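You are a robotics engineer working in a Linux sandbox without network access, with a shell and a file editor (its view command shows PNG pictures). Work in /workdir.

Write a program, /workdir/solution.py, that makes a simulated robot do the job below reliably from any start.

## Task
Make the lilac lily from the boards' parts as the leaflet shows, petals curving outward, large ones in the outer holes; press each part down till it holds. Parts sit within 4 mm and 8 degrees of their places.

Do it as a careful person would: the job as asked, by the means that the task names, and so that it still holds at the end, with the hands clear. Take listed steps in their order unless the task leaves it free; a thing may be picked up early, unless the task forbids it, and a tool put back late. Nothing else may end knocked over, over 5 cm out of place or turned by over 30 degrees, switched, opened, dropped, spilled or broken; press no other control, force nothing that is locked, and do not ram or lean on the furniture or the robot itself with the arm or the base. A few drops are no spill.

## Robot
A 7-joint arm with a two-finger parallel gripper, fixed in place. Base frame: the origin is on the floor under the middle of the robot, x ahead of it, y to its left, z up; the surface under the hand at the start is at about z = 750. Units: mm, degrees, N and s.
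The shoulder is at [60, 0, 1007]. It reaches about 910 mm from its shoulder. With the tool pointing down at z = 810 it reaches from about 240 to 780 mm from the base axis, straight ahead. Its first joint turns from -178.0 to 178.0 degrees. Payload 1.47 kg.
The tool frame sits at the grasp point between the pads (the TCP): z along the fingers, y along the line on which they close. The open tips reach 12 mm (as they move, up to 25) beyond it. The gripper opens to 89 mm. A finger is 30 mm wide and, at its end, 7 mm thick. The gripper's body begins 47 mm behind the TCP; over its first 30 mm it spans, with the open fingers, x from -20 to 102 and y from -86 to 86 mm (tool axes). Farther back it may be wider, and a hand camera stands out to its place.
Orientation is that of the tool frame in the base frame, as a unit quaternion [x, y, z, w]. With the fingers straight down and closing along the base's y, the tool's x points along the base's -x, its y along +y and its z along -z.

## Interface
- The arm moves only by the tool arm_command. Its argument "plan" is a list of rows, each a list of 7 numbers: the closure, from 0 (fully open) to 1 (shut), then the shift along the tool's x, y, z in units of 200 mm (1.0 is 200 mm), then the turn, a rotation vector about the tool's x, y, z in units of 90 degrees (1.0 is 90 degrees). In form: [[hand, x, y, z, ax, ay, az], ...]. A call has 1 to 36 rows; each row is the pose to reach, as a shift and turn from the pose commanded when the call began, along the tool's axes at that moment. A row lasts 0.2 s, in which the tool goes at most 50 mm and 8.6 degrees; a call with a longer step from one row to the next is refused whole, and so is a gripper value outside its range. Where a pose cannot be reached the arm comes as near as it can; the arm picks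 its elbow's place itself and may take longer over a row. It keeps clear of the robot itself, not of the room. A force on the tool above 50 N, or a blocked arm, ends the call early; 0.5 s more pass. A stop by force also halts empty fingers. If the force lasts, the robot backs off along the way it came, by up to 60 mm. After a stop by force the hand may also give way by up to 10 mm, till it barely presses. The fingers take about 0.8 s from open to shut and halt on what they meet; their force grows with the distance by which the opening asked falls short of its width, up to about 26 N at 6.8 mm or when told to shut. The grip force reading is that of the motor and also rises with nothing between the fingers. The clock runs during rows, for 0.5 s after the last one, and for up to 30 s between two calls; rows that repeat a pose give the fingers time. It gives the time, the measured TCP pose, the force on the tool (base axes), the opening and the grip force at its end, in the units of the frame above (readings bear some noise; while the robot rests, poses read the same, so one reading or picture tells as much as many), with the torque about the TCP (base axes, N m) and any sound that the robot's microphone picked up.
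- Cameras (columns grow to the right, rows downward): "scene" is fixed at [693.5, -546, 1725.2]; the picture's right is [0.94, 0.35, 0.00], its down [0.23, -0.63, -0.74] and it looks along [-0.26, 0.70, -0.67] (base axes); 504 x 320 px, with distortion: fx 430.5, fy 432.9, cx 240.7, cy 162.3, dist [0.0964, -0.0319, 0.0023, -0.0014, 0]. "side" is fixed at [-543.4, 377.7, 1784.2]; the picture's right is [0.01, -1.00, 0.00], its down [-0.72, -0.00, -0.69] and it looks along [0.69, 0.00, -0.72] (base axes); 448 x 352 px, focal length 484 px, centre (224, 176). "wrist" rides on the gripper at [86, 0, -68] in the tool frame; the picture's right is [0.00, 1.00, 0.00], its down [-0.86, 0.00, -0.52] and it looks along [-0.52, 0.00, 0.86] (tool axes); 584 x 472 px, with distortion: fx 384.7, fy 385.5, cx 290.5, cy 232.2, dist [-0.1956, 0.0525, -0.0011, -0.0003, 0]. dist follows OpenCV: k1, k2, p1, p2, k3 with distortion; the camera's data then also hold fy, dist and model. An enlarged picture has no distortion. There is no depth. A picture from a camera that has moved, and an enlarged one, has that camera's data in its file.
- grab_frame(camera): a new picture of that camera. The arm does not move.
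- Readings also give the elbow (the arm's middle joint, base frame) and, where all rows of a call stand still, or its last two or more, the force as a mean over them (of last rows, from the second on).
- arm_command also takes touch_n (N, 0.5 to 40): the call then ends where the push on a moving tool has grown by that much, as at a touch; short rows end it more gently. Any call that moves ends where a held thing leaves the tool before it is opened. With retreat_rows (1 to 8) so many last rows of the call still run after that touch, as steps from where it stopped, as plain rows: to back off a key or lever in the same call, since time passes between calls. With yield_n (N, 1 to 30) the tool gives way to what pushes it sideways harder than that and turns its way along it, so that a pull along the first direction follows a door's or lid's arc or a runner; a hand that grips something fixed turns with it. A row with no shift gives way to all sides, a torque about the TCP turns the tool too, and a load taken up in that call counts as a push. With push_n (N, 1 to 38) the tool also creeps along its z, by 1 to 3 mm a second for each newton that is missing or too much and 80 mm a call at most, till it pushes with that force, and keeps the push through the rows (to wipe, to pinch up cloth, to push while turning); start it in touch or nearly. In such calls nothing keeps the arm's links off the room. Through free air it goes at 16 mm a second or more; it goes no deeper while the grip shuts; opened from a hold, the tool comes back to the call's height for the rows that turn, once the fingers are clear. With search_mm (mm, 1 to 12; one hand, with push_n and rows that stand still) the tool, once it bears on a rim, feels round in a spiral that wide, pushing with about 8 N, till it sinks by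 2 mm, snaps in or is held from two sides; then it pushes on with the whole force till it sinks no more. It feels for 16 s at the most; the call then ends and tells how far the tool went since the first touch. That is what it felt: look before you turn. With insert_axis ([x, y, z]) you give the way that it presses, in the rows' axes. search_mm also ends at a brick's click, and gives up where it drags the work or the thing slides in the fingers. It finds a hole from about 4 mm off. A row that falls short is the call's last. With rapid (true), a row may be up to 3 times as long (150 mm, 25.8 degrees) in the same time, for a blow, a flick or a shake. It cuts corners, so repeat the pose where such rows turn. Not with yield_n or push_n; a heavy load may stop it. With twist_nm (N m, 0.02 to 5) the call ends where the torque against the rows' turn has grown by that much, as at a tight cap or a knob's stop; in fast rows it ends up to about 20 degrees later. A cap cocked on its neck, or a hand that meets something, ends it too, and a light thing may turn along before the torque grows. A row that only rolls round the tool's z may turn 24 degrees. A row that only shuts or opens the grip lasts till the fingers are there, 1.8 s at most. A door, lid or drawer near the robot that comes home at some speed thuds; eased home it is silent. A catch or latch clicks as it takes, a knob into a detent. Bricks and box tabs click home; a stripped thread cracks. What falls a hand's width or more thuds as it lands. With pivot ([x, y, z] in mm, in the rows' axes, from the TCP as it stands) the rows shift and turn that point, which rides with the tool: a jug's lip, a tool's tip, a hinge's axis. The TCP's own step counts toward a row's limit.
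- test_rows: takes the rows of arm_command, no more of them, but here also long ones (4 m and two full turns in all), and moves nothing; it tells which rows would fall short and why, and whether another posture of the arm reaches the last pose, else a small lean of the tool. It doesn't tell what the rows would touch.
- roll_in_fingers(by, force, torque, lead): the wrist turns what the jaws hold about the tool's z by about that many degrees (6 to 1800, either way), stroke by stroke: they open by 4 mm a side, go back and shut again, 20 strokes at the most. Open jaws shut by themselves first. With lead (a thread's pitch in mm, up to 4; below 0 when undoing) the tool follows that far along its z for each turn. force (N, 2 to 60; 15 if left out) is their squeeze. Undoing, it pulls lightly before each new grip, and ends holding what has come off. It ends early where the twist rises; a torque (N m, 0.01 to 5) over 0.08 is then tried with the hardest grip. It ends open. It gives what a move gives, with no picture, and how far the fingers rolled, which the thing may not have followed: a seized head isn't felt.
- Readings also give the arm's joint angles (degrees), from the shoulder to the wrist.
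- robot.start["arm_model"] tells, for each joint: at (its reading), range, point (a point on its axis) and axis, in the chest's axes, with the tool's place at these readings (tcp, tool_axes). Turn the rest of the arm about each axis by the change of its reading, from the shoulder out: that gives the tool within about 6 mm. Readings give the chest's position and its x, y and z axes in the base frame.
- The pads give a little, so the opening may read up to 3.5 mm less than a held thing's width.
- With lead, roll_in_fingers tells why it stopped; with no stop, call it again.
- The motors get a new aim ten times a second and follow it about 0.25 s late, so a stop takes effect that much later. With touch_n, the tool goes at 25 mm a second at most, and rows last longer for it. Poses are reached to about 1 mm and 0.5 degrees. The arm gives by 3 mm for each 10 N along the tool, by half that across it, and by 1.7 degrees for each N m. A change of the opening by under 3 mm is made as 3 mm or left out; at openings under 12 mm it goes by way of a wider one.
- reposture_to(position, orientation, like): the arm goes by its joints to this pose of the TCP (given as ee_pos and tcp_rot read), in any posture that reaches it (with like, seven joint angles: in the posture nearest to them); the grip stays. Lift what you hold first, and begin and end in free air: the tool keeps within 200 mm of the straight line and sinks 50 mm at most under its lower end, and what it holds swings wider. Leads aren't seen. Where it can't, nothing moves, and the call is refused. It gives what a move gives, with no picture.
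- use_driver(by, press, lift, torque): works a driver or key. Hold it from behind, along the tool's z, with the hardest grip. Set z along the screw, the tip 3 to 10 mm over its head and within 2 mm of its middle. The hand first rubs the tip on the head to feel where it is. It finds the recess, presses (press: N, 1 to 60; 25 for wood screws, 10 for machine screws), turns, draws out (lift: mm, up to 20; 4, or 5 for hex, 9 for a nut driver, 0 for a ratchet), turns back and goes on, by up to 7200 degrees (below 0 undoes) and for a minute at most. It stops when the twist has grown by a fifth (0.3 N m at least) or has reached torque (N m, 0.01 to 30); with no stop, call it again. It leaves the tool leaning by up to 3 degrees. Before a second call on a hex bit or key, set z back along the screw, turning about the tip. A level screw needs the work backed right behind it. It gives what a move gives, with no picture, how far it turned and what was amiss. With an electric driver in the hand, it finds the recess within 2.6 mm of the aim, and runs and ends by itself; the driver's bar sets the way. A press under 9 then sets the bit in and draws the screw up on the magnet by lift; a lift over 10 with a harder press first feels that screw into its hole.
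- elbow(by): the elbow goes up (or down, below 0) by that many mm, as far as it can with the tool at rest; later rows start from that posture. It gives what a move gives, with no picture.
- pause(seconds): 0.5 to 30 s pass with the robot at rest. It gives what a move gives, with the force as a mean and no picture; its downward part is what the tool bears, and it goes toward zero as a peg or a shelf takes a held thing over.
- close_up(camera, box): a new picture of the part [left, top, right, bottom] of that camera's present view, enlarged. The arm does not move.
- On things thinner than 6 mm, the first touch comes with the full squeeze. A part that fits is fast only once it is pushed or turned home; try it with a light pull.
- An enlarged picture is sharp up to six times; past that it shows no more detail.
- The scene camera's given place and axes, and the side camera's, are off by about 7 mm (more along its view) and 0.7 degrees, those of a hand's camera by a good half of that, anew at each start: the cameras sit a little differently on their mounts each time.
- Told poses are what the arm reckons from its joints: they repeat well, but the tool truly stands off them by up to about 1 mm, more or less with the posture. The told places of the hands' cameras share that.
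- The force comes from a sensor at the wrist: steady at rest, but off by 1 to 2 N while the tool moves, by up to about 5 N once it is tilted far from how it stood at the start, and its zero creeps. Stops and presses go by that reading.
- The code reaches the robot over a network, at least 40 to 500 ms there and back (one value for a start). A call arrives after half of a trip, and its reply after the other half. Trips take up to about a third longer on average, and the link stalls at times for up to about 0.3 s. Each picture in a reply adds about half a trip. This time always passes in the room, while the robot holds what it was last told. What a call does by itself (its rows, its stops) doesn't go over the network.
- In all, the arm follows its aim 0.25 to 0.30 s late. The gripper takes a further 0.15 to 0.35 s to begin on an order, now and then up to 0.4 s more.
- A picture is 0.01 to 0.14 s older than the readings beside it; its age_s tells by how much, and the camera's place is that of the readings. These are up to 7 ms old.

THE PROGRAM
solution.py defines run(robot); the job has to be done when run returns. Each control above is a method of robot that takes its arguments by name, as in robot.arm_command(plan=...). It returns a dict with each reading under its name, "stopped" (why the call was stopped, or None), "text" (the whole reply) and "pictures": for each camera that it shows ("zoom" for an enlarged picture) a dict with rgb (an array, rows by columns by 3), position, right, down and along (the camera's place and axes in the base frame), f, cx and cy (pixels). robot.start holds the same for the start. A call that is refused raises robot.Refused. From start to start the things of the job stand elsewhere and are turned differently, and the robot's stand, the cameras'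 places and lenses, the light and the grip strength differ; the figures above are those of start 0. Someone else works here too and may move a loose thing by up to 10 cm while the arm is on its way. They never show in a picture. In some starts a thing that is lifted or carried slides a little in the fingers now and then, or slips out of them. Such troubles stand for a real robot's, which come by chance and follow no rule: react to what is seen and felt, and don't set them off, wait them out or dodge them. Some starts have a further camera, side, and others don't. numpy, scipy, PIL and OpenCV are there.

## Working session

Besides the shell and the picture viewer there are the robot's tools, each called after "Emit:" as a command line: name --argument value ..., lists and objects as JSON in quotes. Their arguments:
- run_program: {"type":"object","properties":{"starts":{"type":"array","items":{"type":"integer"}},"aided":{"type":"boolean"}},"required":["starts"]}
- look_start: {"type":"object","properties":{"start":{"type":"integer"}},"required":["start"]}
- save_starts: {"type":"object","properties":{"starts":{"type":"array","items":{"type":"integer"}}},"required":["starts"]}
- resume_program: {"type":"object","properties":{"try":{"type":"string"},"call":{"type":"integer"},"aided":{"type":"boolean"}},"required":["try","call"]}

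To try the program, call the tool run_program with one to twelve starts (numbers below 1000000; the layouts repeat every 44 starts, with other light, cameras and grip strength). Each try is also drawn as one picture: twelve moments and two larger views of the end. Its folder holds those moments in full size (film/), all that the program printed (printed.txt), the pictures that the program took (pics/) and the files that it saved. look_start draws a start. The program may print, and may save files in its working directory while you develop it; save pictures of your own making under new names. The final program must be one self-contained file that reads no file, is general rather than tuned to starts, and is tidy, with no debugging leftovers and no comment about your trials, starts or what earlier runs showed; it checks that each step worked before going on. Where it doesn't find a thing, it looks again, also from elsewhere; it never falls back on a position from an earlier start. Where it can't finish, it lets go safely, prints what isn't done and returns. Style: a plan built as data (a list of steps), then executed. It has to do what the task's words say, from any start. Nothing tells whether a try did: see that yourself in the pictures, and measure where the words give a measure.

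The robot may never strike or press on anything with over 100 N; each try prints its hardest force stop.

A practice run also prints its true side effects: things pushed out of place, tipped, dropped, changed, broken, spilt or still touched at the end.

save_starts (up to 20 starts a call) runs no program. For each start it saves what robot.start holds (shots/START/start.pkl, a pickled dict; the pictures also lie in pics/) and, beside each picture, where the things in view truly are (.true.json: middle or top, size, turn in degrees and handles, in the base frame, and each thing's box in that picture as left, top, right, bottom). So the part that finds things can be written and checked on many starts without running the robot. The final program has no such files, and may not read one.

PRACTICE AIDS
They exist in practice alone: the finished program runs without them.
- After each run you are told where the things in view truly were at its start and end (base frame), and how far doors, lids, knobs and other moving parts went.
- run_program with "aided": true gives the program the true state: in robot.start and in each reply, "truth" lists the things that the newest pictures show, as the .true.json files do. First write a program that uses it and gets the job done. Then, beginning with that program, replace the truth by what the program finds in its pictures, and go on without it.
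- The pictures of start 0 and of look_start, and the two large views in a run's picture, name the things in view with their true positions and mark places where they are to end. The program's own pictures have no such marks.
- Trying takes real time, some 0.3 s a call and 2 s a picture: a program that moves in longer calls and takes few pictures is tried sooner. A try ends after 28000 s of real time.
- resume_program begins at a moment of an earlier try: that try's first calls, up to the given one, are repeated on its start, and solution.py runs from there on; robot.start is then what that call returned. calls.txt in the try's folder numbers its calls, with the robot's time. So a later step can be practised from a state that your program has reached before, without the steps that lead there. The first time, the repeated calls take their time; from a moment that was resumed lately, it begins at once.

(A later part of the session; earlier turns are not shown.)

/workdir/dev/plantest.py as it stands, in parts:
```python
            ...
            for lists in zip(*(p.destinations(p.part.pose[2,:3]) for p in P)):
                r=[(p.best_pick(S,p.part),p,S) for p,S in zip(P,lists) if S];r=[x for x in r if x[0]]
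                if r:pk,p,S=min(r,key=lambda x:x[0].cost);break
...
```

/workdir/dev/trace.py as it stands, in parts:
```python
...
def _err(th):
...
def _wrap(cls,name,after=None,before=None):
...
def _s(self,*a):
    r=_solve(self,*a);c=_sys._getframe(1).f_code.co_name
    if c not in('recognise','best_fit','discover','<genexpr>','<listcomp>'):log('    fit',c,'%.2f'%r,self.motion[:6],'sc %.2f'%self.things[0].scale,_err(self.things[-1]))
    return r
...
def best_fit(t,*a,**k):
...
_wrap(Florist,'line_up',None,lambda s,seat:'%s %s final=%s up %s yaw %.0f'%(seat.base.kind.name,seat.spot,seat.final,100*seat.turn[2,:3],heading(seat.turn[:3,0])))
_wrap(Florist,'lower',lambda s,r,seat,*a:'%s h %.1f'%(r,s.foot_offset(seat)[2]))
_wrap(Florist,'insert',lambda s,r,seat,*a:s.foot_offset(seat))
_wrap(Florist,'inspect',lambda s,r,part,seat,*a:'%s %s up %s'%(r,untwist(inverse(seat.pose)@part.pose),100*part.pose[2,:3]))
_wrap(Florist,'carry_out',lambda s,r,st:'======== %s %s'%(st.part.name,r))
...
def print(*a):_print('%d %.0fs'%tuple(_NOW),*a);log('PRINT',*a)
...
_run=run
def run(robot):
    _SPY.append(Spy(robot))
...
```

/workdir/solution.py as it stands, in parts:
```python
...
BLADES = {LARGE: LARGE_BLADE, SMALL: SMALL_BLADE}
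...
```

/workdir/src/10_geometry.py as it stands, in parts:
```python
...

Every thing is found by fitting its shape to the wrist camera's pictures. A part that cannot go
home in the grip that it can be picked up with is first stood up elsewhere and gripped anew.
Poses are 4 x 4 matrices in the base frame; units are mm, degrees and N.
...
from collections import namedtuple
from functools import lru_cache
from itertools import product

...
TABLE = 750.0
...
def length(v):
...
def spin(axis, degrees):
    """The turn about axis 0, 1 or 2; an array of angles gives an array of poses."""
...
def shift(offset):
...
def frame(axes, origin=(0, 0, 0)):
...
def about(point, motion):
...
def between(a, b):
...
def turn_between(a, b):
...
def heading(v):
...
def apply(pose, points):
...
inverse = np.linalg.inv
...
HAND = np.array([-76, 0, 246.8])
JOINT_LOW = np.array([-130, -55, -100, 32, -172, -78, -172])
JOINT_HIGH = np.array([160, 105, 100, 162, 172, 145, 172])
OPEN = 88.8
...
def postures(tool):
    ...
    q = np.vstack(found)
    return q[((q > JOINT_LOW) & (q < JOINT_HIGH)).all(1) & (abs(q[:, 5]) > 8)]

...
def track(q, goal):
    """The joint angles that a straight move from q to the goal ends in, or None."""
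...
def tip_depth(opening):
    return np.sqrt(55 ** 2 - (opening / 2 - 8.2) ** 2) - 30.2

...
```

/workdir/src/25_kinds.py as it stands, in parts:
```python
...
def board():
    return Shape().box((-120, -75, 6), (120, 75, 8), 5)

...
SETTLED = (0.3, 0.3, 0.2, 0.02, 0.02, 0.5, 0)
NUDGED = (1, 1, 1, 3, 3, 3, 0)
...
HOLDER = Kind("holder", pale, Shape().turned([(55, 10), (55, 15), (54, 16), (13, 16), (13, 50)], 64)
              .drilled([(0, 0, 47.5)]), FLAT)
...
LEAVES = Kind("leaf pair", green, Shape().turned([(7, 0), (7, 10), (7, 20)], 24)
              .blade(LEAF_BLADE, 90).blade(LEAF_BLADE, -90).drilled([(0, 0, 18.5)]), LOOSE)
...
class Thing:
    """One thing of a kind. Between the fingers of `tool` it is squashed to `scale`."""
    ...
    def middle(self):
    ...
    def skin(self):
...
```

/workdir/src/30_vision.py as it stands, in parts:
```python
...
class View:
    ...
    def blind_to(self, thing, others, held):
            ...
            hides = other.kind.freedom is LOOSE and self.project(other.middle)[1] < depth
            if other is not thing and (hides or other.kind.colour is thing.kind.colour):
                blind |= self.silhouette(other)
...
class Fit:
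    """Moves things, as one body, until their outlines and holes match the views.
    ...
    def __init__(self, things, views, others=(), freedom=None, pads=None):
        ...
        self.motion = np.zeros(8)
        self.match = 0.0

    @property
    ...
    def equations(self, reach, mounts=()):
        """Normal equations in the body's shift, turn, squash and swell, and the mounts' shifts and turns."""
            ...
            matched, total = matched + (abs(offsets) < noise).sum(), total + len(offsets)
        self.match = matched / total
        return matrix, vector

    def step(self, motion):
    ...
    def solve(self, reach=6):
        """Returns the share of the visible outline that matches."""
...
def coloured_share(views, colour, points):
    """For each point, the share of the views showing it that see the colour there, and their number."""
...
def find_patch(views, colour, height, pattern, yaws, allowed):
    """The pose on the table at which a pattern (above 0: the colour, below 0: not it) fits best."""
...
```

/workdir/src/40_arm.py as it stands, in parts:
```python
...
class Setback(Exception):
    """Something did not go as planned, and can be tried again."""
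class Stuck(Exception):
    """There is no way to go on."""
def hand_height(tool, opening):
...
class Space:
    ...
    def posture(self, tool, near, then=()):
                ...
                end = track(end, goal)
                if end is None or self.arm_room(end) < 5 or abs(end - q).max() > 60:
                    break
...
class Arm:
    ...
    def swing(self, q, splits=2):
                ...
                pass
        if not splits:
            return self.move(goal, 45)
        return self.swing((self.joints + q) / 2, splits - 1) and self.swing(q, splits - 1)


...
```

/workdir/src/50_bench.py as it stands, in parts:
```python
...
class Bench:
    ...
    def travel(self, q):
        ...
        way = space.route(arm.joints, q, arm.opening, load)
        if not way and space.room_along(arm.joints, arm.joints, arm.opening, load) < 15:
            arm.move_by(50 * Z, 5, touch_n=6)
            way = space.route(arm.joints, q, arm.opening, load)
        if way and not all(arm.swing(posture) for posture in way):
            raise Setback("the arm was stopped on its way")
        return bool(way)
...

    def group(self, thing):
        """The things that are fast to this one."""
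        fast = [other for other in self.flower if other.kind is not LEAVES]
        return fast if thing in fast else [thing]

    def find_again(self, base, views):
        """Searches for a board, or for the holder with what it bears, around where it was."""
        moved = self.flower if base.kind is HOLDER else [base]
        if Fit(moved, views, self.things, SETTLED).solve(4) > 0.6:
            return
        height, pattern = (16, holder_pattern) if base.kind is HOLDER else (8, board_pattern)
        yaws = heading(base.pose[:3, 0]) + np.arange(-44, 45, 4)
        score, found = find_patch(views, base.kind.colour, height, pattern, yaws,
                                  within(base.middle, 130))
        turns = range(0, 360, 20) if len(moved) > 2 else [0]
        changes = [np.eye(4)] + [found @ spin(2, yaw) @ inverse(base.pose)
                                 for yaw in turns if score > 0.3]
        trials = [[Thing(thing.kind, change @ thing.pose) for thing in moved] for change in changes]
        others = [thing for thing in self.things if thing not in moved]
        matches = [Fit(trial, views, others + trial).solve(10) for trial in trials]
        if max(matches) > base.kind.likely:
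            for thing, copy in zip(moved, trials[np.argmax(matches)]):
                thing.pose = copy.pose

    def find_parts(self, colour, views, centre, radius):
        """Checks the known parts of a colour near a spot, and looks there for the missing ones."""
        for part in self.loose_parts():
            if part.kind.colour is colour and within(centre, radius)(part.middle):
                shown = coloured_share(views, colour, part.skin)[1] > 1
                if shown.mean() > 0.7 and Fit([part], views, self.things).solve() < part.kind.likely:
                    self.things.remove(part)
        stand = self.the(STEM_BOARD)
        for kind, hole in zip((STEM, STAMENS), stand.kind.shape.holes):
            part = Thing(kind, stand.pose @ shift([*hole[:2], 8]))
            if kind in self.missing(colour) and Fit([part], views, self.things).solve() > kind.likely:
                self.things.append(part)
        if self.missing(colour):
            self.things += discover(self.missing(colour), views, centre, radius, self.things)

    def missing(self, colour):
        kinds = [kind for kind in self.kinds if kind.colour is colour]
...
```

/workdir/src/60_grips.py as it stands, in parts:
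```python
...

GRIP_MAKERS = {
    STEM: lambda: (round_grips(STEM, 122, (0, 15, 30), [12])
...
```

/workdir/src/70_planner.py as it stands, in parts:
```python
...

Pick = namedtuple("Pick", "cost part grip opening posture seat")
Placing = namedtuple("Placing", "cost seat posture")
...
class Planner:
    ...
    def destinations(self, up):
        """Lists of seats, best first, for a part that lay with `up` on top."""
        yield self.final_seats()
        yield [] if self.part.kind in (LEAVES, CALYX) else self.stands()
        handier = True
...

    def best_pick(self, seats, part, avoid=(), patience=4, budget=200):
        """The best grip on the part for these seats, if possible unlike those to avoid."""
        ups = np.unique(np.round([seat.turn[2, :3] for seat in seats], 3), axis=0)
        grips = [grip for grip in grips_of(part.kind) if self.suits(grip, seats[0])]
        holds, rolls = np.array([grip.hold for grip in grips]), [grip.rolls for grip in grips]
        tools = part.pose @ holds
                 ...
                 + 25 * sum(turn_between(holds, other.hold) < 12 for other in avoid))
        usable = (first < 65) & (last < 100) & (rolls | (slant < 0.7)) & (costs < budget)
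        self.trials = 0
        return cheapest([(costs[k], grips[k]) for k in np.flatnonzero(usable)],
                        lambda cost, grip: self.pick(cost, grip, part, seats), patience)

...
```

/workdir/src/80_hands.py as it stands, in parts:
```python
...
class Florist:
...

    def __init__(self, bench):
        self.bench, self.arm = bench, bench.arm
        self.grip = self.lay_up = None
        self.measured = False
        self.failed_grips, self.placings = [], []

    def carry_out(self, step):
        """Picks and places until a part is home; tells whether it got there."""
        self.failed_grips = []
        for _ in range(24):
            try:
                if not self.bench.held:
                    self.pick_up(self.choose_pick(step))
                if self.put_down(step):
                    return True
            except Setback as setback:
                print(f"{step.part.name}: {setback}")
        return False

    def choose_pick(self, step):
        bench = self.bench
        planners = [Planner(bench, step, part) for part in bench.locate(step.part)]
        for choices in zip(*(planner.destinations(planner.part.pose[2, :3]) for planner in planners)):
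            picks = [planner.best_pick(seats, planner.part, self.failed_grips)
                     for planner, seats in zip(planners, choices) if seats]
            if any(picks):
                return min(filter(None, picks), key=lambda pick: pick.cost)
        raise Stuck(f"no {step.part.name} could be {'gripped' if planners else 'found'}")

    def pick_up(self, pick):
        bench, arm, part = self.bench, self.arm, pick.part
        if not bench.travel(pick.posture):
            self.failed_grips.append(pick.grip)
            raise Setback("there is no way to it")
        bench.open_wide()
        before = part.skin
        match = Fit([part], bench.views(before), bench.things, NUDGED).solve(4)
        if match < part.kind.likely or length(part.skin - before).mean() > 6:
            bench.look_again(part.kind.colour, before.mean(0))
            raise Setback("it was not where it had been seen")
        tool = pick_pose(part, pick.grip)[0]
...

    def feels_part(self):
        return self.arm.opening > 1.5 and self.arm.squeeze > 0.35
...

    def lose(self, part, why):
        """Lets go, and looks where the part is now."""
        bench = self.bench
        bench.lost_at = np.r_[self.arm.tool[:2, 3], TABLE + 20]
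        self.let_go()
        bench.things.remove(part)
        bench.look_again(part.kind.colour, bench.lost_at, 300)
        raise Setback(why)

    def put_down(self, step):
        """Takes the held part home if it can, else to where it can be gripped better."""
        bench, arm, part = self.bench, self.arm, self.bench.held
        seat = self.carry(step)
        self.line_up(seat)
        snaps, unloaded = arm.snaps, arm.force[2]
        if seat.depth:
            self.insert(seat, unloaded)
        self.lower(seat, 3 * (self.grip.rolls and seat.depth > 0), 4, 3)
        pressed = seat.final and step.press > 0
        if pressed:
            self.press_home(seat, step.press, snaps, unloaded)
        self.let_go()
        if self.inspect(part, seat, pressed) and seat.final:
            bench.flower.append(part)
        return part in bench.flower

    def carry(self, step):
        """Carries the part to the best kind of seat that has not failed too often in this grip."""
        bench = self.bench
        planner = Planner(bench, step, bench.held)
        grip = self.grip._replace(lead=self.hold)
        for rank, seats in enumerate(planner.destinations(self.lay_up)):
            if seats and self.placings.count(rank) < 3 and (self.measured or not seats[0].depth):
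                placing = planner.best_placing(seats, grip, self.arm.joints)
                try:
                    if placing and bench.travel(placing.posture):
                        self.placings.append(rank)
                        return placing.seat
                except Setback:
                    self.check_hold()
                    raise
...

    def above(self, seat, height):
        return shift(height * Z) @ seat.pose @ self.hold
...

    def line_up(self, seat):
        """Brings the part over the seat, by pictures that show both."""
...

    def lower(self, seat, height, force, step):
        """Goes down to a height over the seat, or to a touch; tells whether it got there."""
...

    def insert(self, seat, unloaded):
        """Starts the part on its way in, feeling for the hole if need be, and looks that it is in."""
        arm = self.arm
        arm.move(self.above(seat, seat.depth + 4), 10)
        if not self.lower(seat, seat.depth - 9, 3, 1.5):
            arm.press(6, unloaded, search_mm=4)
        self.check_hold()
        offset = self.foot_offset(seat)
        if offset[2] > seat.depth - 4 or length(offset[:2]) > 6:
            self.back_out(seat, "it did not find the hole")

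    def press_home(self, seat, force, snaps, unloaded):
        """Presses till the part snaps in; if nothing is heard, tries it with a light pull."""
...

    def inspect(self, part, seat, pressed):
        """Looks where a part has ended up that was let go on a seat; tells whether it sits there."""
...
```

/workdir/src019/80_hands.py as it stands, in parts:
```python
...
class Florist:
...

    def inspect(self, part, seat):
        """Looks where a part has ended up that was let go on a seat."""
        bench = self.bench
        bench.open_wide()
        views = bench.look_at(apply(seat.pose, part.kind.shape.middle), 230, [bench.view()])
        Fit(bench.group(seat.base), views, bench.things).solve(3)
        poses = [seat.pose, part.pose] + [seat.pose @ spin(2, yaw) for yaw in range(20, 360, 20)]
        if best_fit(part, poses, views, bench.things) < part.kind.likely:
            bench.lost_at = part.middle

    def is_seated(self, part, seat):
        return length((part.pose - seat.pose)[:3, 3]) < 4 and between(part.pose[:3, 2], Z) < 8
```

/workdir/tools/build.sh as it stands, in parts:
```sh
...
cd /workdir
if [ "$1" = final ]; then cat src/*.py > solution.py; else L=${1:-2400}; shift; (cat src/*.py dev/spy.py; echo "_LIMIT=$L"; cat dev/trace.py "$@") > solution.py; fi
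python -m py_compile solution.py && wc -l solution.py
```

```bash
cd /workdir && cp -r src src026 && export OMP_NUM_THREADS=1 && (python dev/plantest.py 0 4 6 7 10 13 > /tmp/a1.txt & python dev/plantest.py 17 19 23 24 28 > /tmp/a2.txt; wait) && PYTHONPATH=tools python - <<'E'
from ed import *
sub('25',"Shape().box((-120, -75, 6), (120, 75, 8), 5)","Shape().box((-120, -75, 0), (120, 75, 8), 5)")
sub('10',"JOINT_LOW = np.array([-130, -55, -100, 32, -172, -78, -172])","JOINT_LOW = np.array([-130, -55, -100, 32, -172, -78, -172])")
sub('10',"(abs(q[:, 5]) > 8)]","(q[:, 5] > 8)]")
E
(python dev/plantest.py 0 4 6 7 10 13 > /tmp/b1.txt & python dev/plantest.py 17 19 23 24 28 > /tmp/b2.txt; wait); cat /tmp/a1.txt /tmp/a2.txt | sed -E 's/ room [0-9,-]+//g; s/ g[0-9]+//g' | cut -c1-170 > /tmp/a.txt;  cat /tmp/b1.txt /tmp/b2.txt | sed -E 's/ room [0-9,-]+//g; s/ g[0-9]+//g' | cut -c1-170 > /tmp/b.txt; cat /tmp/b.txt; echo; diff <(sed -E 's/ [0-9.]+s//g' /tmp/a.txt) <(sed -E 's/ [0-9.]+s//g' /tmp/b.txt) | grep '^<' 
```

```text
== 0 holder at 527
large | stem c61 w13 tilt 37>58 1.4s | HOME c10 w37 tilt 0>0 0.1s
large | stem c106 w13 tilt 38>69 1.0s | HOME c18 w37 tilt 0>0 0.1s
large | peta c142 w11 tilt 17>76 0.4s | HOME c18 w37 tilt 0>0 0.0s
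small | peta c53 w12 tilt 32>55 0.8s | HOME c48 w27 tilt 30>30 0.5s
small | peta c53 w12 tilt 34>55 0.3s | HOME c56 w27 tilt 30>30 0.4s
small | peta c56 w12 tilt 31>55 0.2s | HOME c64 w27 tilt 0>0 0.3s
== 4 holder at 703
leaf  | FAIL [[-0.0, -0.01, 1.0]] 0.0s
large | HOME c23 w37 tilt 4>0 0.2s
large | stem c67 w12 tilt 20>57 0.2s | HOME c10 w37 tilt 0>0 0.1s
large | rest1 c48 w35 tilt 17>17 0.2s | stem c102 w11 tilt 6>76 0.9s | HOME c21 w37 tilt 15>15 0.1s
small | peta c48 w11 tilt 22>55 0.5s | HOME c57 w27 tilt 0>0 0.4s
small | peta c102 w9 tilt 3>75 0.3s | HOME c56 w27 tilt 30>30 0.4s
small | peta c149 w26 tilt 15>90 0.1s | HOME c63 w27 tilt 0>0 0.5s
stame | HOME c28 w20 tilt 14>15 14.5s
== 6 holder at 613
large | stem c62 w13 tilt 36>58 0.5s | HOME c11 w37 tilt 0>0 0.1s
large | peta c91 w13 tilt 27>58 0.3s | HOME c18 w37 tilt 0>0 0.1s
large | rest1 c43 w37 tilt 14>14 0.4s | stem c61 w12 tilt 26>57 0.2s | HOME c11 w37 tilt 0>0 0.0s
small | peta c57 w12 tilt 31>55 0.9s | HOME c57 w27 tilt 0>0 0.5s
small | stem c88 w12 tilt 30>66 0.3s | HOME c51 w27 tilt 30>30 0.5s
small | FAIL [[-0.65, -0.73, 0.21]] 0.3s
== 7 holder at 706
leaf  | FAIL [[-0.0, 0.06, 1.0]] 0.0s
large | stem c53 w13 tilt 33>58 0.5s | HOME c9 w37 tilt 0>0 0.1s
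large | stem c54 w13 tilt 28>58 0.3s | HOME c18 w37 tilt 0>0 0.1s
large | peta c65 w13 tilt 20>59 0.2s | HOME c25 w37 tilt 15>15 0.1s
small | peta c52 w12 tilt 32>55 0.4s | HOME c51 w27 tilt 15>15 0.4s
small | stem c51 w11 tilt 29>55 0.3s | HOME c53 w27 tilt 30>30 0.3s
small | rest1 c52 w27 tilt 16>16 0.2s | stem c53 w12 tilt 31>55 0.2s | HOME c56 w27 tilt 0>0 0.5s
== 10 holder at 529
large | peta c48 w37 tilt 21>30 0.9s | HOME c12 w37 tilt 0>0 0.1s
large | stem c65 w13 tilt 29>58 0.6s | HOME c12 w37 tilt 0>0 0.0s
large | peta c75 w15 tilt 38>63 0.3s | HOME c28 w37 tilt 0>0 0.1s
small | peta c55 w12 tilt 27>55 1.1s | HOME c52 w27 tilt 15>15 0.5s
small | peta c53 w12 tilt 32>55 1.1s | HOME c54 w27 tilt 30>30 0.5s
small | peta c89 w10 tilt 18>65 0.6s | HOME c60 w27 tilt 0>0 0.3s
== 13 holder at 622
large | HOME c17 w37 tilt 4>0 0.1s
large | peta c61 w13 tilt 21>59 0.4s | HOME c15 w37 tilt 0>0 0.1s
large | peta c95 w12 tilt 19>67 0.7s | HOME c13 w37 tilt 0>0 0.0s
small | peta c62 w12 tilt 32>55 0.8s | HOME c53 w27 tilt 15>15 0.5s
small | stem c73 w11 tilt 24>66 0.5s | HOME c55 w27 tilt 30>30 0.3s
small | stem c150 w11 tilt 19>90 0.2s | HOME c61 w27 tilt 0>0 0.3s
== 17 holder at 452
large | HOME c14 w37 tilt 3>0 0.4s
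large | peta c60 w13 tilt 31>59 1.0s | HOME c12 w37 tilt 0>0 0.1s
large | peta c100 w12 tilt 18>67 0.8s | HOME c15 w37 tilt 0>0 0.1s
small | peta c57 w12 tilt 31>55 1.7s | HOME c53 w27 tilt 15>15 0.5s
small | peta c69 w12 tilt 26>55 1.1s | HOME c57 w27 tilt 30>30 0.5s
small | FAIL [[-0.61, -0.73, 0.3]] 0.4s
== 19 holder at 429
large | HOME c20 w37 tilt 4>0 0.1s
large | HOME c24 w37 tilt 3>0 0.1s
large | stem c60 w13 tilt 34>58 0.2s | HOME c12 w37 tilt 0>0 0.0s
small | peta c66 w12 tilt 24>55 0.5s | HOME c60 w27 tilt 0>0 0.6s
small | FAIL [[-0.49, -0.81, 0.33], [-0.98, -0.17, 0.05]] 0.6s
small | FAIL [[-0.49, -0.81, 0.33], [-0.98, -0.17, 0.05]] 0.6s
== 23 holder at 451
large | peta c64 w13 tilt 33>59 1.0s | HOME c11 w37 tilt 0>0 0.1s
large | rest1 c51 w11 tilt 14>34 1.1s | stem c52 w13 tilt 28>58 0.7s | HOME c13 w37 tilt 0>0 0.1s
large | rest12 c57 w12 tilt 29>42 0.7s | stem c51 w13 tilt 28>58 0.2s | HOME c14 w37 tilt 0>0 0.1s
small | peta c53 w12 tilt 0>55 0.9s | HOME c57 w27 tilt 0>0 0.6s
small | peta c59 w12 tilt 33>55 0.5s | HOME c65 w27 tilt 0>0 0.5s
small | FAIL [[-0.97, -0.16, 0.2]] 0.6s
== 24 holder at 631
large | HOME c16 w37 tilt 3>0 0.2s
large | HOME c16 w37 tilt 4>0 0.1s
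large | stem c50 w13 tilt 29>58 0.2s | HOME c22 w37 tilt 30>30 0.1s
small | HOME c60 w27 tilt 28>30 0.4s
small | stem c142 w11 tilt 5>90 0.3s | HOME c54 w27 tilt 30>30 0.2s
small | rest12 c106 w13 tilt 19>41 0.2s | peta c70 w11 tilt 29>55 0.2s | HOME c55 w27 tilt 0>0 0.4s
== 28 holder at 562
large | HOME c13 w37 tilt 4>0 0.1s
large | stem c53 w13 tilt 27>58 0.3s | HOME c11 w37 tilt 0>0 0.1s
large | FAIL [] 0.0s
small | peta c70 w12 tilt 25>55 1.7s | HOME c52 w27 tilt 30>30 0.6s
small | peta c69 w12 tilt 25>55 1.0s | HOME c55 w27 tilt 30>30 0.5s
small | FAIL [[-0.83, -0.52, 0.21]] 0.2s

< large | peta c92 w13 tilt 27>58 | HOME c18 w37 tilt 0>0
< large | rest25 c152 w36 tilt 16>85 | stem c77 w12 tilt 26>57 | HOME c16 w37 tilt 0>0
< small | peta c90 w10 tilt 21>65 | HOME c60 w27 tilt 0>0
< small | peta c100 w12 tilt 26>55 | HOME c57 w27 tilt 30>30
< small | peta c128 w10 tilt 15>75 | HOME c87 w27 tilt 15>15
< small | peta c194 w11 tilt 30>76 | HOME c60 w27 tilt 0>0
< large | peta c66 w13 tilt 33>59 | HOME c12 w37 tilt 0>0
< large | peta c117 w12 tilt 18>67 | HOME c12 w37 tilt 0>0
< large | FAIL [[-0.83, -0.31, 0.46]]
< small | HOME c123 w27 tilt 35>60
< small | peta c57 w12 tilt 33>55 | HOME c59 w27 tilt 0>0
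< small | peta c119 w10 tilt 7>75 | HOME c66 w27 tilt 0>0
< small | rest12 c106 w13 tilt 19>41 | peta c72 w11 tilt 29>55 | HOME c55 w27 tilt 0>0
< small | stem c71 w10 tilt 20>55 | HOME c49 w27 tilt 30>30
```

```bash
cd /workdir && export OMP_NUM_THREADS=1 && PYTHONPATH=tools python - <<'E'
from ed import *
sub('10',"from functools import lru_cache\nfrom itertools import product","from functools import cached_property, lru_cache\nfrom itertools import product, zip_longest")
sub('10',"return np.sqrt(55 ** 2 - (opening / 2 - 8.2) ** 2) - 30.2","return np.sqrt(55 ** 2 - (min(opening, OPEN) / 2 - 8.2) ** 2) - 30.2")
sub('10',"Every thing is found by fitting its shape to the wrist camera's pictures. A part that cannot go\nhome in the grip that it can be picked up with is first stood up elsewhere and gripped anew.",
 "Every thing is found by fitting its shape to the pictures of all the cameras. A part that cannot go\nhome in the grip that it can be picked up with is first stood up elsewhere and gripped anew.")
sub('30',"if other is not thing and (hides or other.kind.colour is thing.kind.colour):","if other is not thing and (hides or other.kind.colour in (thing.kind.colour, lilac)):")
sub('30',"        self.match = 0.0\n","        self.match = self.matched = 0\n")
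sub('30',"        self.match = matched / total\n","        self.match, self.matched = matched / total, matched\n")
sub('40',"abs(end - q).max() > 60","abs(end - q).max() > 50")
sub('40',"""        if not splits:
            return self.move(goal, 45)
""","""        if not splits:
            end = track(self.joints, goal)
            return end is not None and abs(end - q).max() < 20 and self.move(goal, 45)
""")
cut('50',"        if not way and space.room_along(","        if way and not all(",
'''        if not way and space.room_along(arm.joints, arm.joints, arm.opening, load) < 15:
            arm.move(max(shift(50 * Z) @ arm.aim, arm.aim @ shift(-50 * Z),
                         key=lambda tool: space.hand_room(tool, arm.opening, closing=True)), 5, touch_n=6)
            way = space.route(arm.joints, q, arm.opening, load)
''')
cut('50',"    def group(self, thing):","    def find_parts(",
'''    def group(self, thing):
        """A thing and all that is fast to it."""
        fast = [other for other in self.flower if other.kind is not LEAVES]
        return fast if thing in fast else [thing]

    def confirm(self, base, views):
        """Refines the place of a board or of the flower; tells whether it is clearly still there."""
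        return Fit(self.group(base), views, self.things, SETTLED).solve(4) > 0.55

    def find_again(self, base, views):
        """Searches for a board, or for the flower, around where it was."""
        moved = self.flower if base in self.flower else [base]
        base, before = moved[0], Fit(moved, views, self.things, SETTLED)
        before.equations(1)
        if before.match > 0.6:
            return
        height, pattern = (16, holder_pattern) if base.kind is HOLDER else (8, board_pattern)
        yaws = heading(base.pose[:3, 0]) + np.arange(-44, 45, 4)
        score, found = find_patch(views, base.kind.colour, height, pattern, yaws,
                                  within(base.middle, 130))
        turns = range(-60, 61, 20) if len(moved) > 2 else [0]
        changes = [np.eye(4)] + [(shift((found - base.pose)[:3, 3]) @ about(base.middle, spin(2, yaw))
                                  if base.kind is HOLDER else found @ inverse(base.pose))
                                 for yaw in turns if score > 0.3]
        trials = [[Thing(thing.kind, change @ thing.pose) for thing in moved] for change in changes]
        others = [thing for thing in self.things if thing not in moved]
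        best = max((Fit(trial, views, others + trial) for trial in trials), key=lambda fit: fit.solve(10))
        if best.match > base.kind.likely and best.matched > 1.2 * before.matched + 20:
            for thing, copy in zip(moved, best.things):
                thing.pose = copy.pose

    def glance_at(self, base, cameras=None):
        """Looks, as the arm stands, whether a board or the flower has been moved."""
        points = np.vstack([thing.skin[::20] for thing in self.group(base)])
        self.find_again(base, self.views(np.vstack([points, surroundings(points[0], 150)]), cameras))

    def forget(self, part):
        self.things.remove(part)
        self.flower = [thing for thing in self.flower if thing is not part]
        self.lost_at = part.middle

''')
sub('50',"""        points = np.vstack([thing.skin[::20] for thing in self.group(base)])
        self.find_again(base, self.views(np.vstack([points, surroundings(points[0], 150)]), cameras))
""","""        group = self.group(base)
        points = np.vstack([surroundings(group[0].middle, 160), *(thing.skin for thing in group)])
        self.find_again(base, self.views(points, cameras))
""")
sub('50',"""solve() < part.kind.likely:
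                    self.things.remove(part)""","""solve() < part.kind.likely:
                    self.forget(part)""")
sub('60',"GRIP_MAKERS = {",'''def rough_grips(part):
    """Firm grips on any stretch of a part as it lies, to take it to where it can be gripped well."""
    shape, level, grips = part.kind.shape, frame(part.pose[:3, :3].T), []
    for point, yaw, tilt in product(shape.sample(14), range(0, 180, 30), (0, 30, -30)):
        site = shift(point) @ level @ spin(2, yaw) @ spin(0, tilt)
        for grip in grips_at(part.kind, site, both_ways(0, 25, 50), (5, 9), serves=MOVE):
            _, y, z = between_pads(shape.skin, grip.hold, grip.width).T
            contact = max(z[side * y > (side * y).max() - 1.5].min() for side in (1, -1))
            bite = tip_depth(grip.width) - contact
            if grip.width < 50 and bite > 1:
                grips.append(grip._replace(cost=20 + grip.width + 6 * max(0, 7 - bite)))
    return grips


GRIP_MAKERS = {''')
sub('70','Pick = namedtuple("Pick", "cost part grip opening posture seat")','Pick = namedtuple("Pick", "cost part grip opening posture seat")')
sub('70',"        yield self.final_seats()\n","        yield self.final_seats() if self.part.kind is self.step.part else []\n")
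sub('70',"""        grips = [grip for grip in grips_of(part.kind) if self.suits(grip, seats[0])]
""","""        grips = [grip for grip in grips_of(part.kind) + ([] if seats[0].depth else self.rough_grips)
                 if self.suits(grip, seats[0])]
""")
sub('70',"    def best_pick(self, seats, part, avoid=(), patience=4, budget=200):","""    @cached_property
    def rough_grips(self):
        return rough_grips(self.part)

    def best_pick(self, seats, avoid):""")
sub('70',"        ups = np.unique(np.round([seat.turn[2, :3] for seat in seats], 3), axis=0)","        part, ups = self.part, np.unique(np.round([seat.turn[2, :3] for seat in seats], 3), axis=0)")
sub('70',"(rolls | (slant < 0.7)) & (costs < budget)","(slant < np.where(rolls, 0.85, 0.7))")
sub('70',"lambda cost, grip: self.pick(cost, grip, part, seats), patience)","lambda cost, grip: self.pick(cost, grip, part, seats), 4)")
sub('dev/plantest.py',"p.best_pick(S,p.part)","p.best_pick(S,[])")
sub('dev/plantest.py',"r=[x for x in r if x[0]]","r=[x for x in r if x[0] and (x[0].cost<100+30*it or not x[2][0].depth)]")
E
(python dev/plantest.py 0 4 6 7 10 13 > /tmp/b1.txt & python dev/plantest.py 17 19 23 24 28 > /tmp/b2.txt; wait);  cat /tmp/b1.txt /tmp/b2.txt | grep -E "==|rest|FAIL| [0-9]{2}\.[0-9]s" | cut -c1-190
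```

```text
== 0 holder at 527
large | rest1 c37 g27 w7 tilt 0>2 room 5,10 2.6s | peta c50 g0 w13 tilt 31>59 room 19,6 0.9s | HOME c19 g0 w37 tilt 0>0 room 20,20 0.1s
large | rest1 c34 g26 w6 tilt 0>13 room 10,10 1.7s | peta c51 g0 w13 tilt 31>59 room 20,6 0.2s | HOME c23 g0 w37 tilt 0>0 room 20,20 0.1s
== 4 holder at 703
large | rest25 c129 g40 w7 tilt 56>64 room 20,3 1.8s | stem c51 g4 w13 tilt 28>58 room 20,6 0.2s | HOME c16 g0 w37 tilt 15>15 room 20,20 0.1s
small | rest1 c76 g29 w9 tilt 30>47 room 2,20 2.4s | stem c62 g6 w12 tilt 31>55 room 20,16 0.4s | HOME c55 g30 w27 tilt 0>0 room 20,2 0.3s
small | rest12 c61 g14 w9 tilt 3>32 room 2,6 1.2s | peta c58 g6 w12 tilt 31>55 room 20,11 0.2s | HOME c61 g10 w27 tilt 30>30 room 20,2 0.3s
stame | HOME c35 g0 w20 tilt 14>15 room 20,4 14.8s
== 6 holder at 613
large | rest1 c71 g26 w6 tilt 56>22 room 4,7 2.3s | stem c59 g4 w13 tilt 28>58 room 20,7 0.2s | HOME c11 g0 w37 tilt 0>0 room 20,20 0.1s
small | rest1 c70 g62 w11 tilt 0>6 room 6,8 1.2s | peta c59 g6 w12 tilt 31>55 room 20,11 0.2s | HOME c60 g30 w27 tilt 0>0 room 20,2 0.6s
== 7 holder at 706
small | rest1 c63 g31 w11 tilt 38>41 room 4,20 2.0s | stem c56 g6 w12 tilt 31>55 room 20,15 0.2s | HOME c57 g32 w27 tilt 0>0 room 20,2 0.4s
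== 10 holder at 529
== 13 holder at 622
small | rest1 c66 g58 w12 tilt 0>5 room 5,8 1.1s | peta c52 g6 w12 tilt 31>55 room 20,11 0.2s | HOME c66 g30 w27 tilt 0>0 room 20,2 0.4s
== 17 holder at 452
small | rest1 c116 g90 w38 tilt 25>25 room 8,7 1.5s | peta c52 g6 w12 tilt 31>55 room 11,11 0.2s | HOME c61 g30 w27 tilt 0>0 room 20,2 0.5s
== 19 holder at 429
small | rest1 c58 g35 w11 tilt 25>25 room 3,12 2.5s | stem c80 g17 w12 tilt 29>66 room 9,7 0.6s | HOME c54 g10 w27 tilt 30>30 room 20,2 0.3s
small | rest1 c99 g29 w9 tilt 56>52 room 7,6 1.3s | stem c76 g6 w12 tilt 31>55 room 20,16 0.3s | HOME c56 g30 w27 tilt 0>0 room 14,2 0.2s
== 23 holder at 451
large | rest1 c40 g28 w8 tilt 0>5 room 13,19 2.5s | stem c52 g4 w13 tilt 28>58 room 20,6 0.7s | HOME c13 g0 w37 tilt 0>0 room 20,20 0.1s
large | rest12 c57 g0 w12 tilt 29>42 room 15,8 1.4s | stem c51 g4 w13 tilt 28>58 room 20,6 0.2s | HOME c14 g0 w37 tilt 0>0 room 16,20 0.1s
small | rest1 c71 g34 w14 tilt 38>38 room 5,5 1.7s | peta c55 g10 w11 tilt 29>55 room 20,6 0.3s | HOME c67 g21 w27 tilt 15>15 room 20,2 0.4s
== 24 holder at 631
small | rest12 c96 g36 w11 tilt 38>56 room 2,2 1.1s | rest1 c45 g35 w8 tilt 0>6 room 4,8 2.2s | peta c50 g6 w12 tilt 31>55 room 20,8 0.5s | HOME c55 g10 w27 tilt 30>30 room 20,2 0.4s
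small | rest12 c49 g4 w9 tilt 6>33 room 20,7 1.2s | stem c55 g6 w12 tilt 31>55 room 20,15 0.2s | HOME c66 g34 w27 tilt 15>15 room 20,2 0.4s
== 28 holder at 562
large | FAIL [] 0.0s
small | FAIL [[-0.83, -0.52, 0.21]] 1.4s
```

```bash
cd /workdir && export OMP_NUM_THREADS=1 && PYTHONPATH=tools python - <<'E'
from ed import *
cut('80',"    def __init__(self, bench):","    def feels_part(",
'''    def __init__(self, bench):
        self.bench, self.arm = bench, bench.arm
        self.grip = self.lay_up = None
        self.measured = False
        self.tried_grips, self.placings = [], []

    def carry_out(self, step):
        """Picks and places until a part is home."""
        self.tried_grips = []
        for _ in range(24):
            try:
                if not self.bench.held:
                    self.pick_up(self.choose_pick(step))
                if self.put_down(step):
                    return
            except Setback as setback:
                print(f"{step.part.name}: {setback}")
        raise Stuck(f"the {step.part.name} could not be put in its place")

    def choose_pick(self, step):
        """The pick that takes a part farthest without being awkward, or one that clears the way."""
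        bench = self.bench
        parts = bench.locate(step.part)
        neighbours = [other for other in bench.loose_parts() if other not in parts
                      and any(Space(part.skin).part_gap(other.skin) < 30 for part in parts)]
        for candidates, budget in ((parts, 100 + 20 * len(self.tried_grips)), (parts + neighbours, np.inf)):
            planners = [Planner(bench, step, part) for part in candidates]
            for choices in zip_longest(*(p.destinations(p.part.pose[2, :3]) for p in planners)):
                picks = [planner.best_pick(seats, self.tried_grips)
                         for planner, seats in zip(planners, choices) if seats]
                picks = [pick for pick in picks if pick and (pick.cost < budget or not pick.seat.depth)]
                if picks:
                    return min(picks, key=lambda pick: pick.cost)
        raise Stuck(f"no {step.part.name} could be {'gripped' if parts else 'found'}")

    def pick_up(self, pick):
        bench, arm, part = self.bench, self.arm, pick.part
        self.grip, self.placings = pick.grip, []
        if not bench.travel(pick.posture):
            self.tried_grips.append(pick.grip)
            raise Setback("there is no way to it")
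        bench.open_wide()
        before = part.skin
        match = Fit([part], bench.views(before), bench.things, NUDGED).solve(4)
        if match < part.kind.likely or length(part.skin - before).mean() > 6:
            bench.look_again(part.kind.colour, before.mean(0))
            raise Setback("it was not where it had been seen")
        tool = pick_pose(part, pick.grip)[0]
        sunk = 1.5 - min(hand_height(tool, pick.opening), hand_height(tool, 0.7 * pick.grip.width))
        tool = shift(max(0, sunk) * Z) @ tool
        self.lay_up = part.pose[2, :3]
        self.tried_grips.append(pick.grip)
        arm.fingers(pick.opening)
        if not (arm.move(tool @ shift(-35 * Z)) and arm.move(tool, 4, touch_n=5)):
            if length((tool - arm.tool)[:3, 3]) > 3:
                self.lose(part, "the fingers met something")
        arm.fingers(pick.grip.shut)
        arm.rows(np.zeros((3, 6)))
        bench.things.remove(part)
        bench.held, self.measured = part, bool(pick.seat.depth)
        part.pose, part.tool = arm.tool @ inverse(pick.grip.hold), arm.tool
        for _ in range(2):
            if arm.move(shift(LIFT * Z) @ tool, 10):
                break
        self.check_hold()

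''')
cut('80',"    def lose(self","    def above(",
'''    def lose(self, part, why):
        """Lets go, and looks where the part is now."""
        self.let_go()
        self.bench.forget(part)
        self.bench.look_again(part.kind.colour, np.r_[part.middle[:2], TABLE + 20], 300)
        raise Setback(why)

    def put_down(self, step):
        """Takes the held part home if it can, else to where it can be gripped better."""
        bench, arm, part = self.bench, self.arm, self.bench.held
        seat = self.carry(step)
        self.line_up(seat)
        snaps, unloaded = arm.snaps, arm.force[2]
        if seat.depth:
            self.insert(seat, unloaded)
        self.lower(seat, 3 * (self.grip.rolls and seat.depth > 0), 4, 3)
        if seat.final and step.press:
            self.press_home(seat, step.press, snaps, unloaded)
        snaps = arm.snaps
        self.let_go()
        if seat.final and arm.snaps >= snaps:
            bench.flower.append(part)
        self.inspect(part, seat)
        return part in bench.flower

    def carry(self, step):
        """Carries the part to the best kind of seat that has not failed too often in this grip."""
        bench = self.bench
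        bench.glance_at(bench.the(HOLDER), bench.fixed)
        planner = Planner(bench, step, bench.held)
        grip = self.grip._replace(lead=self.hold)
        for rank, seats in enumerate(planner.destinations(self.lay_up)):
            if seats and self.placings.count(rank) < 3 and (self.measured or not seats[0].depth):
                placing = planner.best_placing(seats, grip, self.arm.joints)
                self.placings.append(rank)
                try:
                    if placing and bench.travel(placing.posture):
                        return placing.seat
                except Setback:
                    self.check_hold()
                    raise
        raise Stuck(f"there is nowhere to put the {bench.held.kind.name}")

''')
cut('80',"    def line_up(self","    def lower(",
'''    def sight(self, seat):
        """Measures the held part and its seat in the same pictures."""
        bench, planned = self.bench, seat.pose
        around = np.vstack([thing.skin for thing in bench.group(seat.base)])
        views = self.check_hold(around[length(around - planned[:3, 3]) < 70])
        if seat.depth and not bench.confirm(seat.base, views):
            bench.glance_at(seat.base)
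            if length((seat.pose - planned)[:3, 3]) > 10:
                self.back_out(seat, "its seat has been moved")

    def line_up(self, seat):
        """Brings the part over the seat."""
        arm = self.arm
        for _ in range(4):
            self.sight(seat)
            goal = self.above(seat, seat.depth + HOVER)
            near = length((goal - arm.tool)[:3, 3]) < 30 and turn_between(goal, arm.tool) < 10
            if arm.move(goal, 5, touch_n=4) and near:
                return
        self.back_out(seat, "it could not be lined up")

''')
cut('80',"    def insert(self","    def press_home(",
'''    def insert(self, seat, unloaded):
        """Starts the part on its way in, and looks that it is in. At a second try it feels for the hole."""
        arm = self.arm
        self.lower(seat, seat.depth - 9, 3, 2)
        if self.foot_offset(seat)[2] > seat.depth - 4:
            arm.press(6, unloaded, **({"search_mm": 4} if self.placings[-1] in self.placings[:-1] else {}))
        self.sight(seat)
        offset = self.foot_offset(seat)
        if offset[2] > seat.depth - 4 or length(offset[:2]) > 6:
            self.back_out(seat, "it did not find the hole")

''')
cut('80',"    def inspect(self",None,
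'''    def inspect(self, part, seat):
        """Looks where a part has ended up that was let go on a seat."""
        bench, spot = self.bench, apply(seat.pose, part.kind.shape.middle)
        bench.open_wide()
        views = bench.views(np.vstack([surroundings(spot, 75), part.skin]))
        bench.confirm(seat.base, views)
        poses = [seat.pose, part.pose] + [seat.pose @ spin(2, yaw) for yaw in range(20, 360, 20) if seat.depth]
        if coloured_share(views, part.kind.colour, part.skin)[1].mean() < 1.7:
            views = bench.look_at(spot, 230, views)
        if best_fit(part, poses, views, bench.things) < part.kind.likely + 0.2:
            views = bench.survey(spot, 280)
            bench.find_again(seat.base, views)
            if best_fit(part, [seat.pose, part.pose], views, bench.things) < part.kind.likely:
                bench.forget(part)
                bench.find_parts(part.kind.colour, views, spot, 170)
        astray = length((part.pose - seat.pose)[:3, 3]) > 4 or between(part.pose[:3, 2], Z) > 8
        if part in bench.flower and (astray or part.kind in BLADES and turn_between(part.pose, seat.pose) > 8):
            bench.flower.remove(part)

    def withdraw(self, step):
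        """Lays down what is still held, and takes the hand clear."""
        bench, arm = self.bench, self.arm
        self.measured, self.placings = False, []
        with suppress(Setback, Stuck):
            if bench.held:
                self.put_down(step)
        if bench.held:
            arm.move_by((TABLE - arm.tool[2, 3]) * Z, 5, touch_n=3)
            self.let_go()
        with suppress(Setback):
            bench.travel(raised(arm.joints, TABLE + 380))

''')
sub('10',"from functools import","from contextlib import suppress\nfrom functools import")
cut('90',"def run(robot):",None,
'''def outstanding(bench):
    """The steps whose parts are not in the flower."""
    built = [thing.kind for thing in bench.flower]
    return [step for k, step in enumerate(PLAN) if PLAN[:k + 1].count(step) > built.count(step.part)]


def run(robot):
    bench = Bench(robot, [step.part for step in PLAN])
    florist, step = Florist(bench), PLAN[0]
    try:
        bench.take_stock()
        for step in PLAN:
            florist.carry_out(step)
    except (Setback, Stuck) as trouble:
        print(trouble)
    florist.withdraw(step)
    if outstanding(bench):
        print("Not done:", ", ".join(step.part.name for step in outstanding(bench)))
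    else:
        print("The lily is complete.")
''')
sub('dev/trace.py',"'%s %s up %s'%(r,untwist","'%s %s up %s'%(part in s.bench.flower or (not seat.final and part in s.bench.things and length((part.pose-seat.pose)[:3,3])<5),untwist")
sub('dev/trace.py',"_wrap(Florist,'lower'","_wrap(Bench,'find_again',lambda s,r,b,*a:_err(s.group(b)[0]))\n_wrap(Florist,'lower'")
sub('dev/trace.py',"'<genexpr>','<listcomp>'","'<genexpr>','<listcomp>','<lambda>'")
E
tools/build.sh 1300 && python dev/replay.py 024_start23 && python tools/lg.py rep_23 0 60 | tail -20 | cut -c1-200
```

```text
1937 solution.py
11 . swing [66.2 -46.8 0.6 149.3 -12.6 79.2 -80.8] dq 46 dt 3.7 off 171
26 < find_again board err[-1.2 0.5 0.2] tilt 0/0 yaw -86/-86
26 < find_again stem board err[-0.5 1 0.1] tilt 0/0 yaw -83/-83
26 < take_stock [array([0 , 0.3, 2.6, 0.1, -0.1, 0.3]), array([-4.2, -1.8, 4.9, -0.1, 0.1, -0.5]), array([0.3, 2.2, 0.1, 0.1, 0 , -0.3])]
26 < choose_pick stem@[423 -279 757] cost 8/0 up [2 2.3 100] hold [0 0 134] z [0 0 -100] w 5.9 open 20 tilt 2
27 . swing [-32.4 -4.3 -5 123 -0.5 59.5 4] dq 72 dt 13.3 off 16
```

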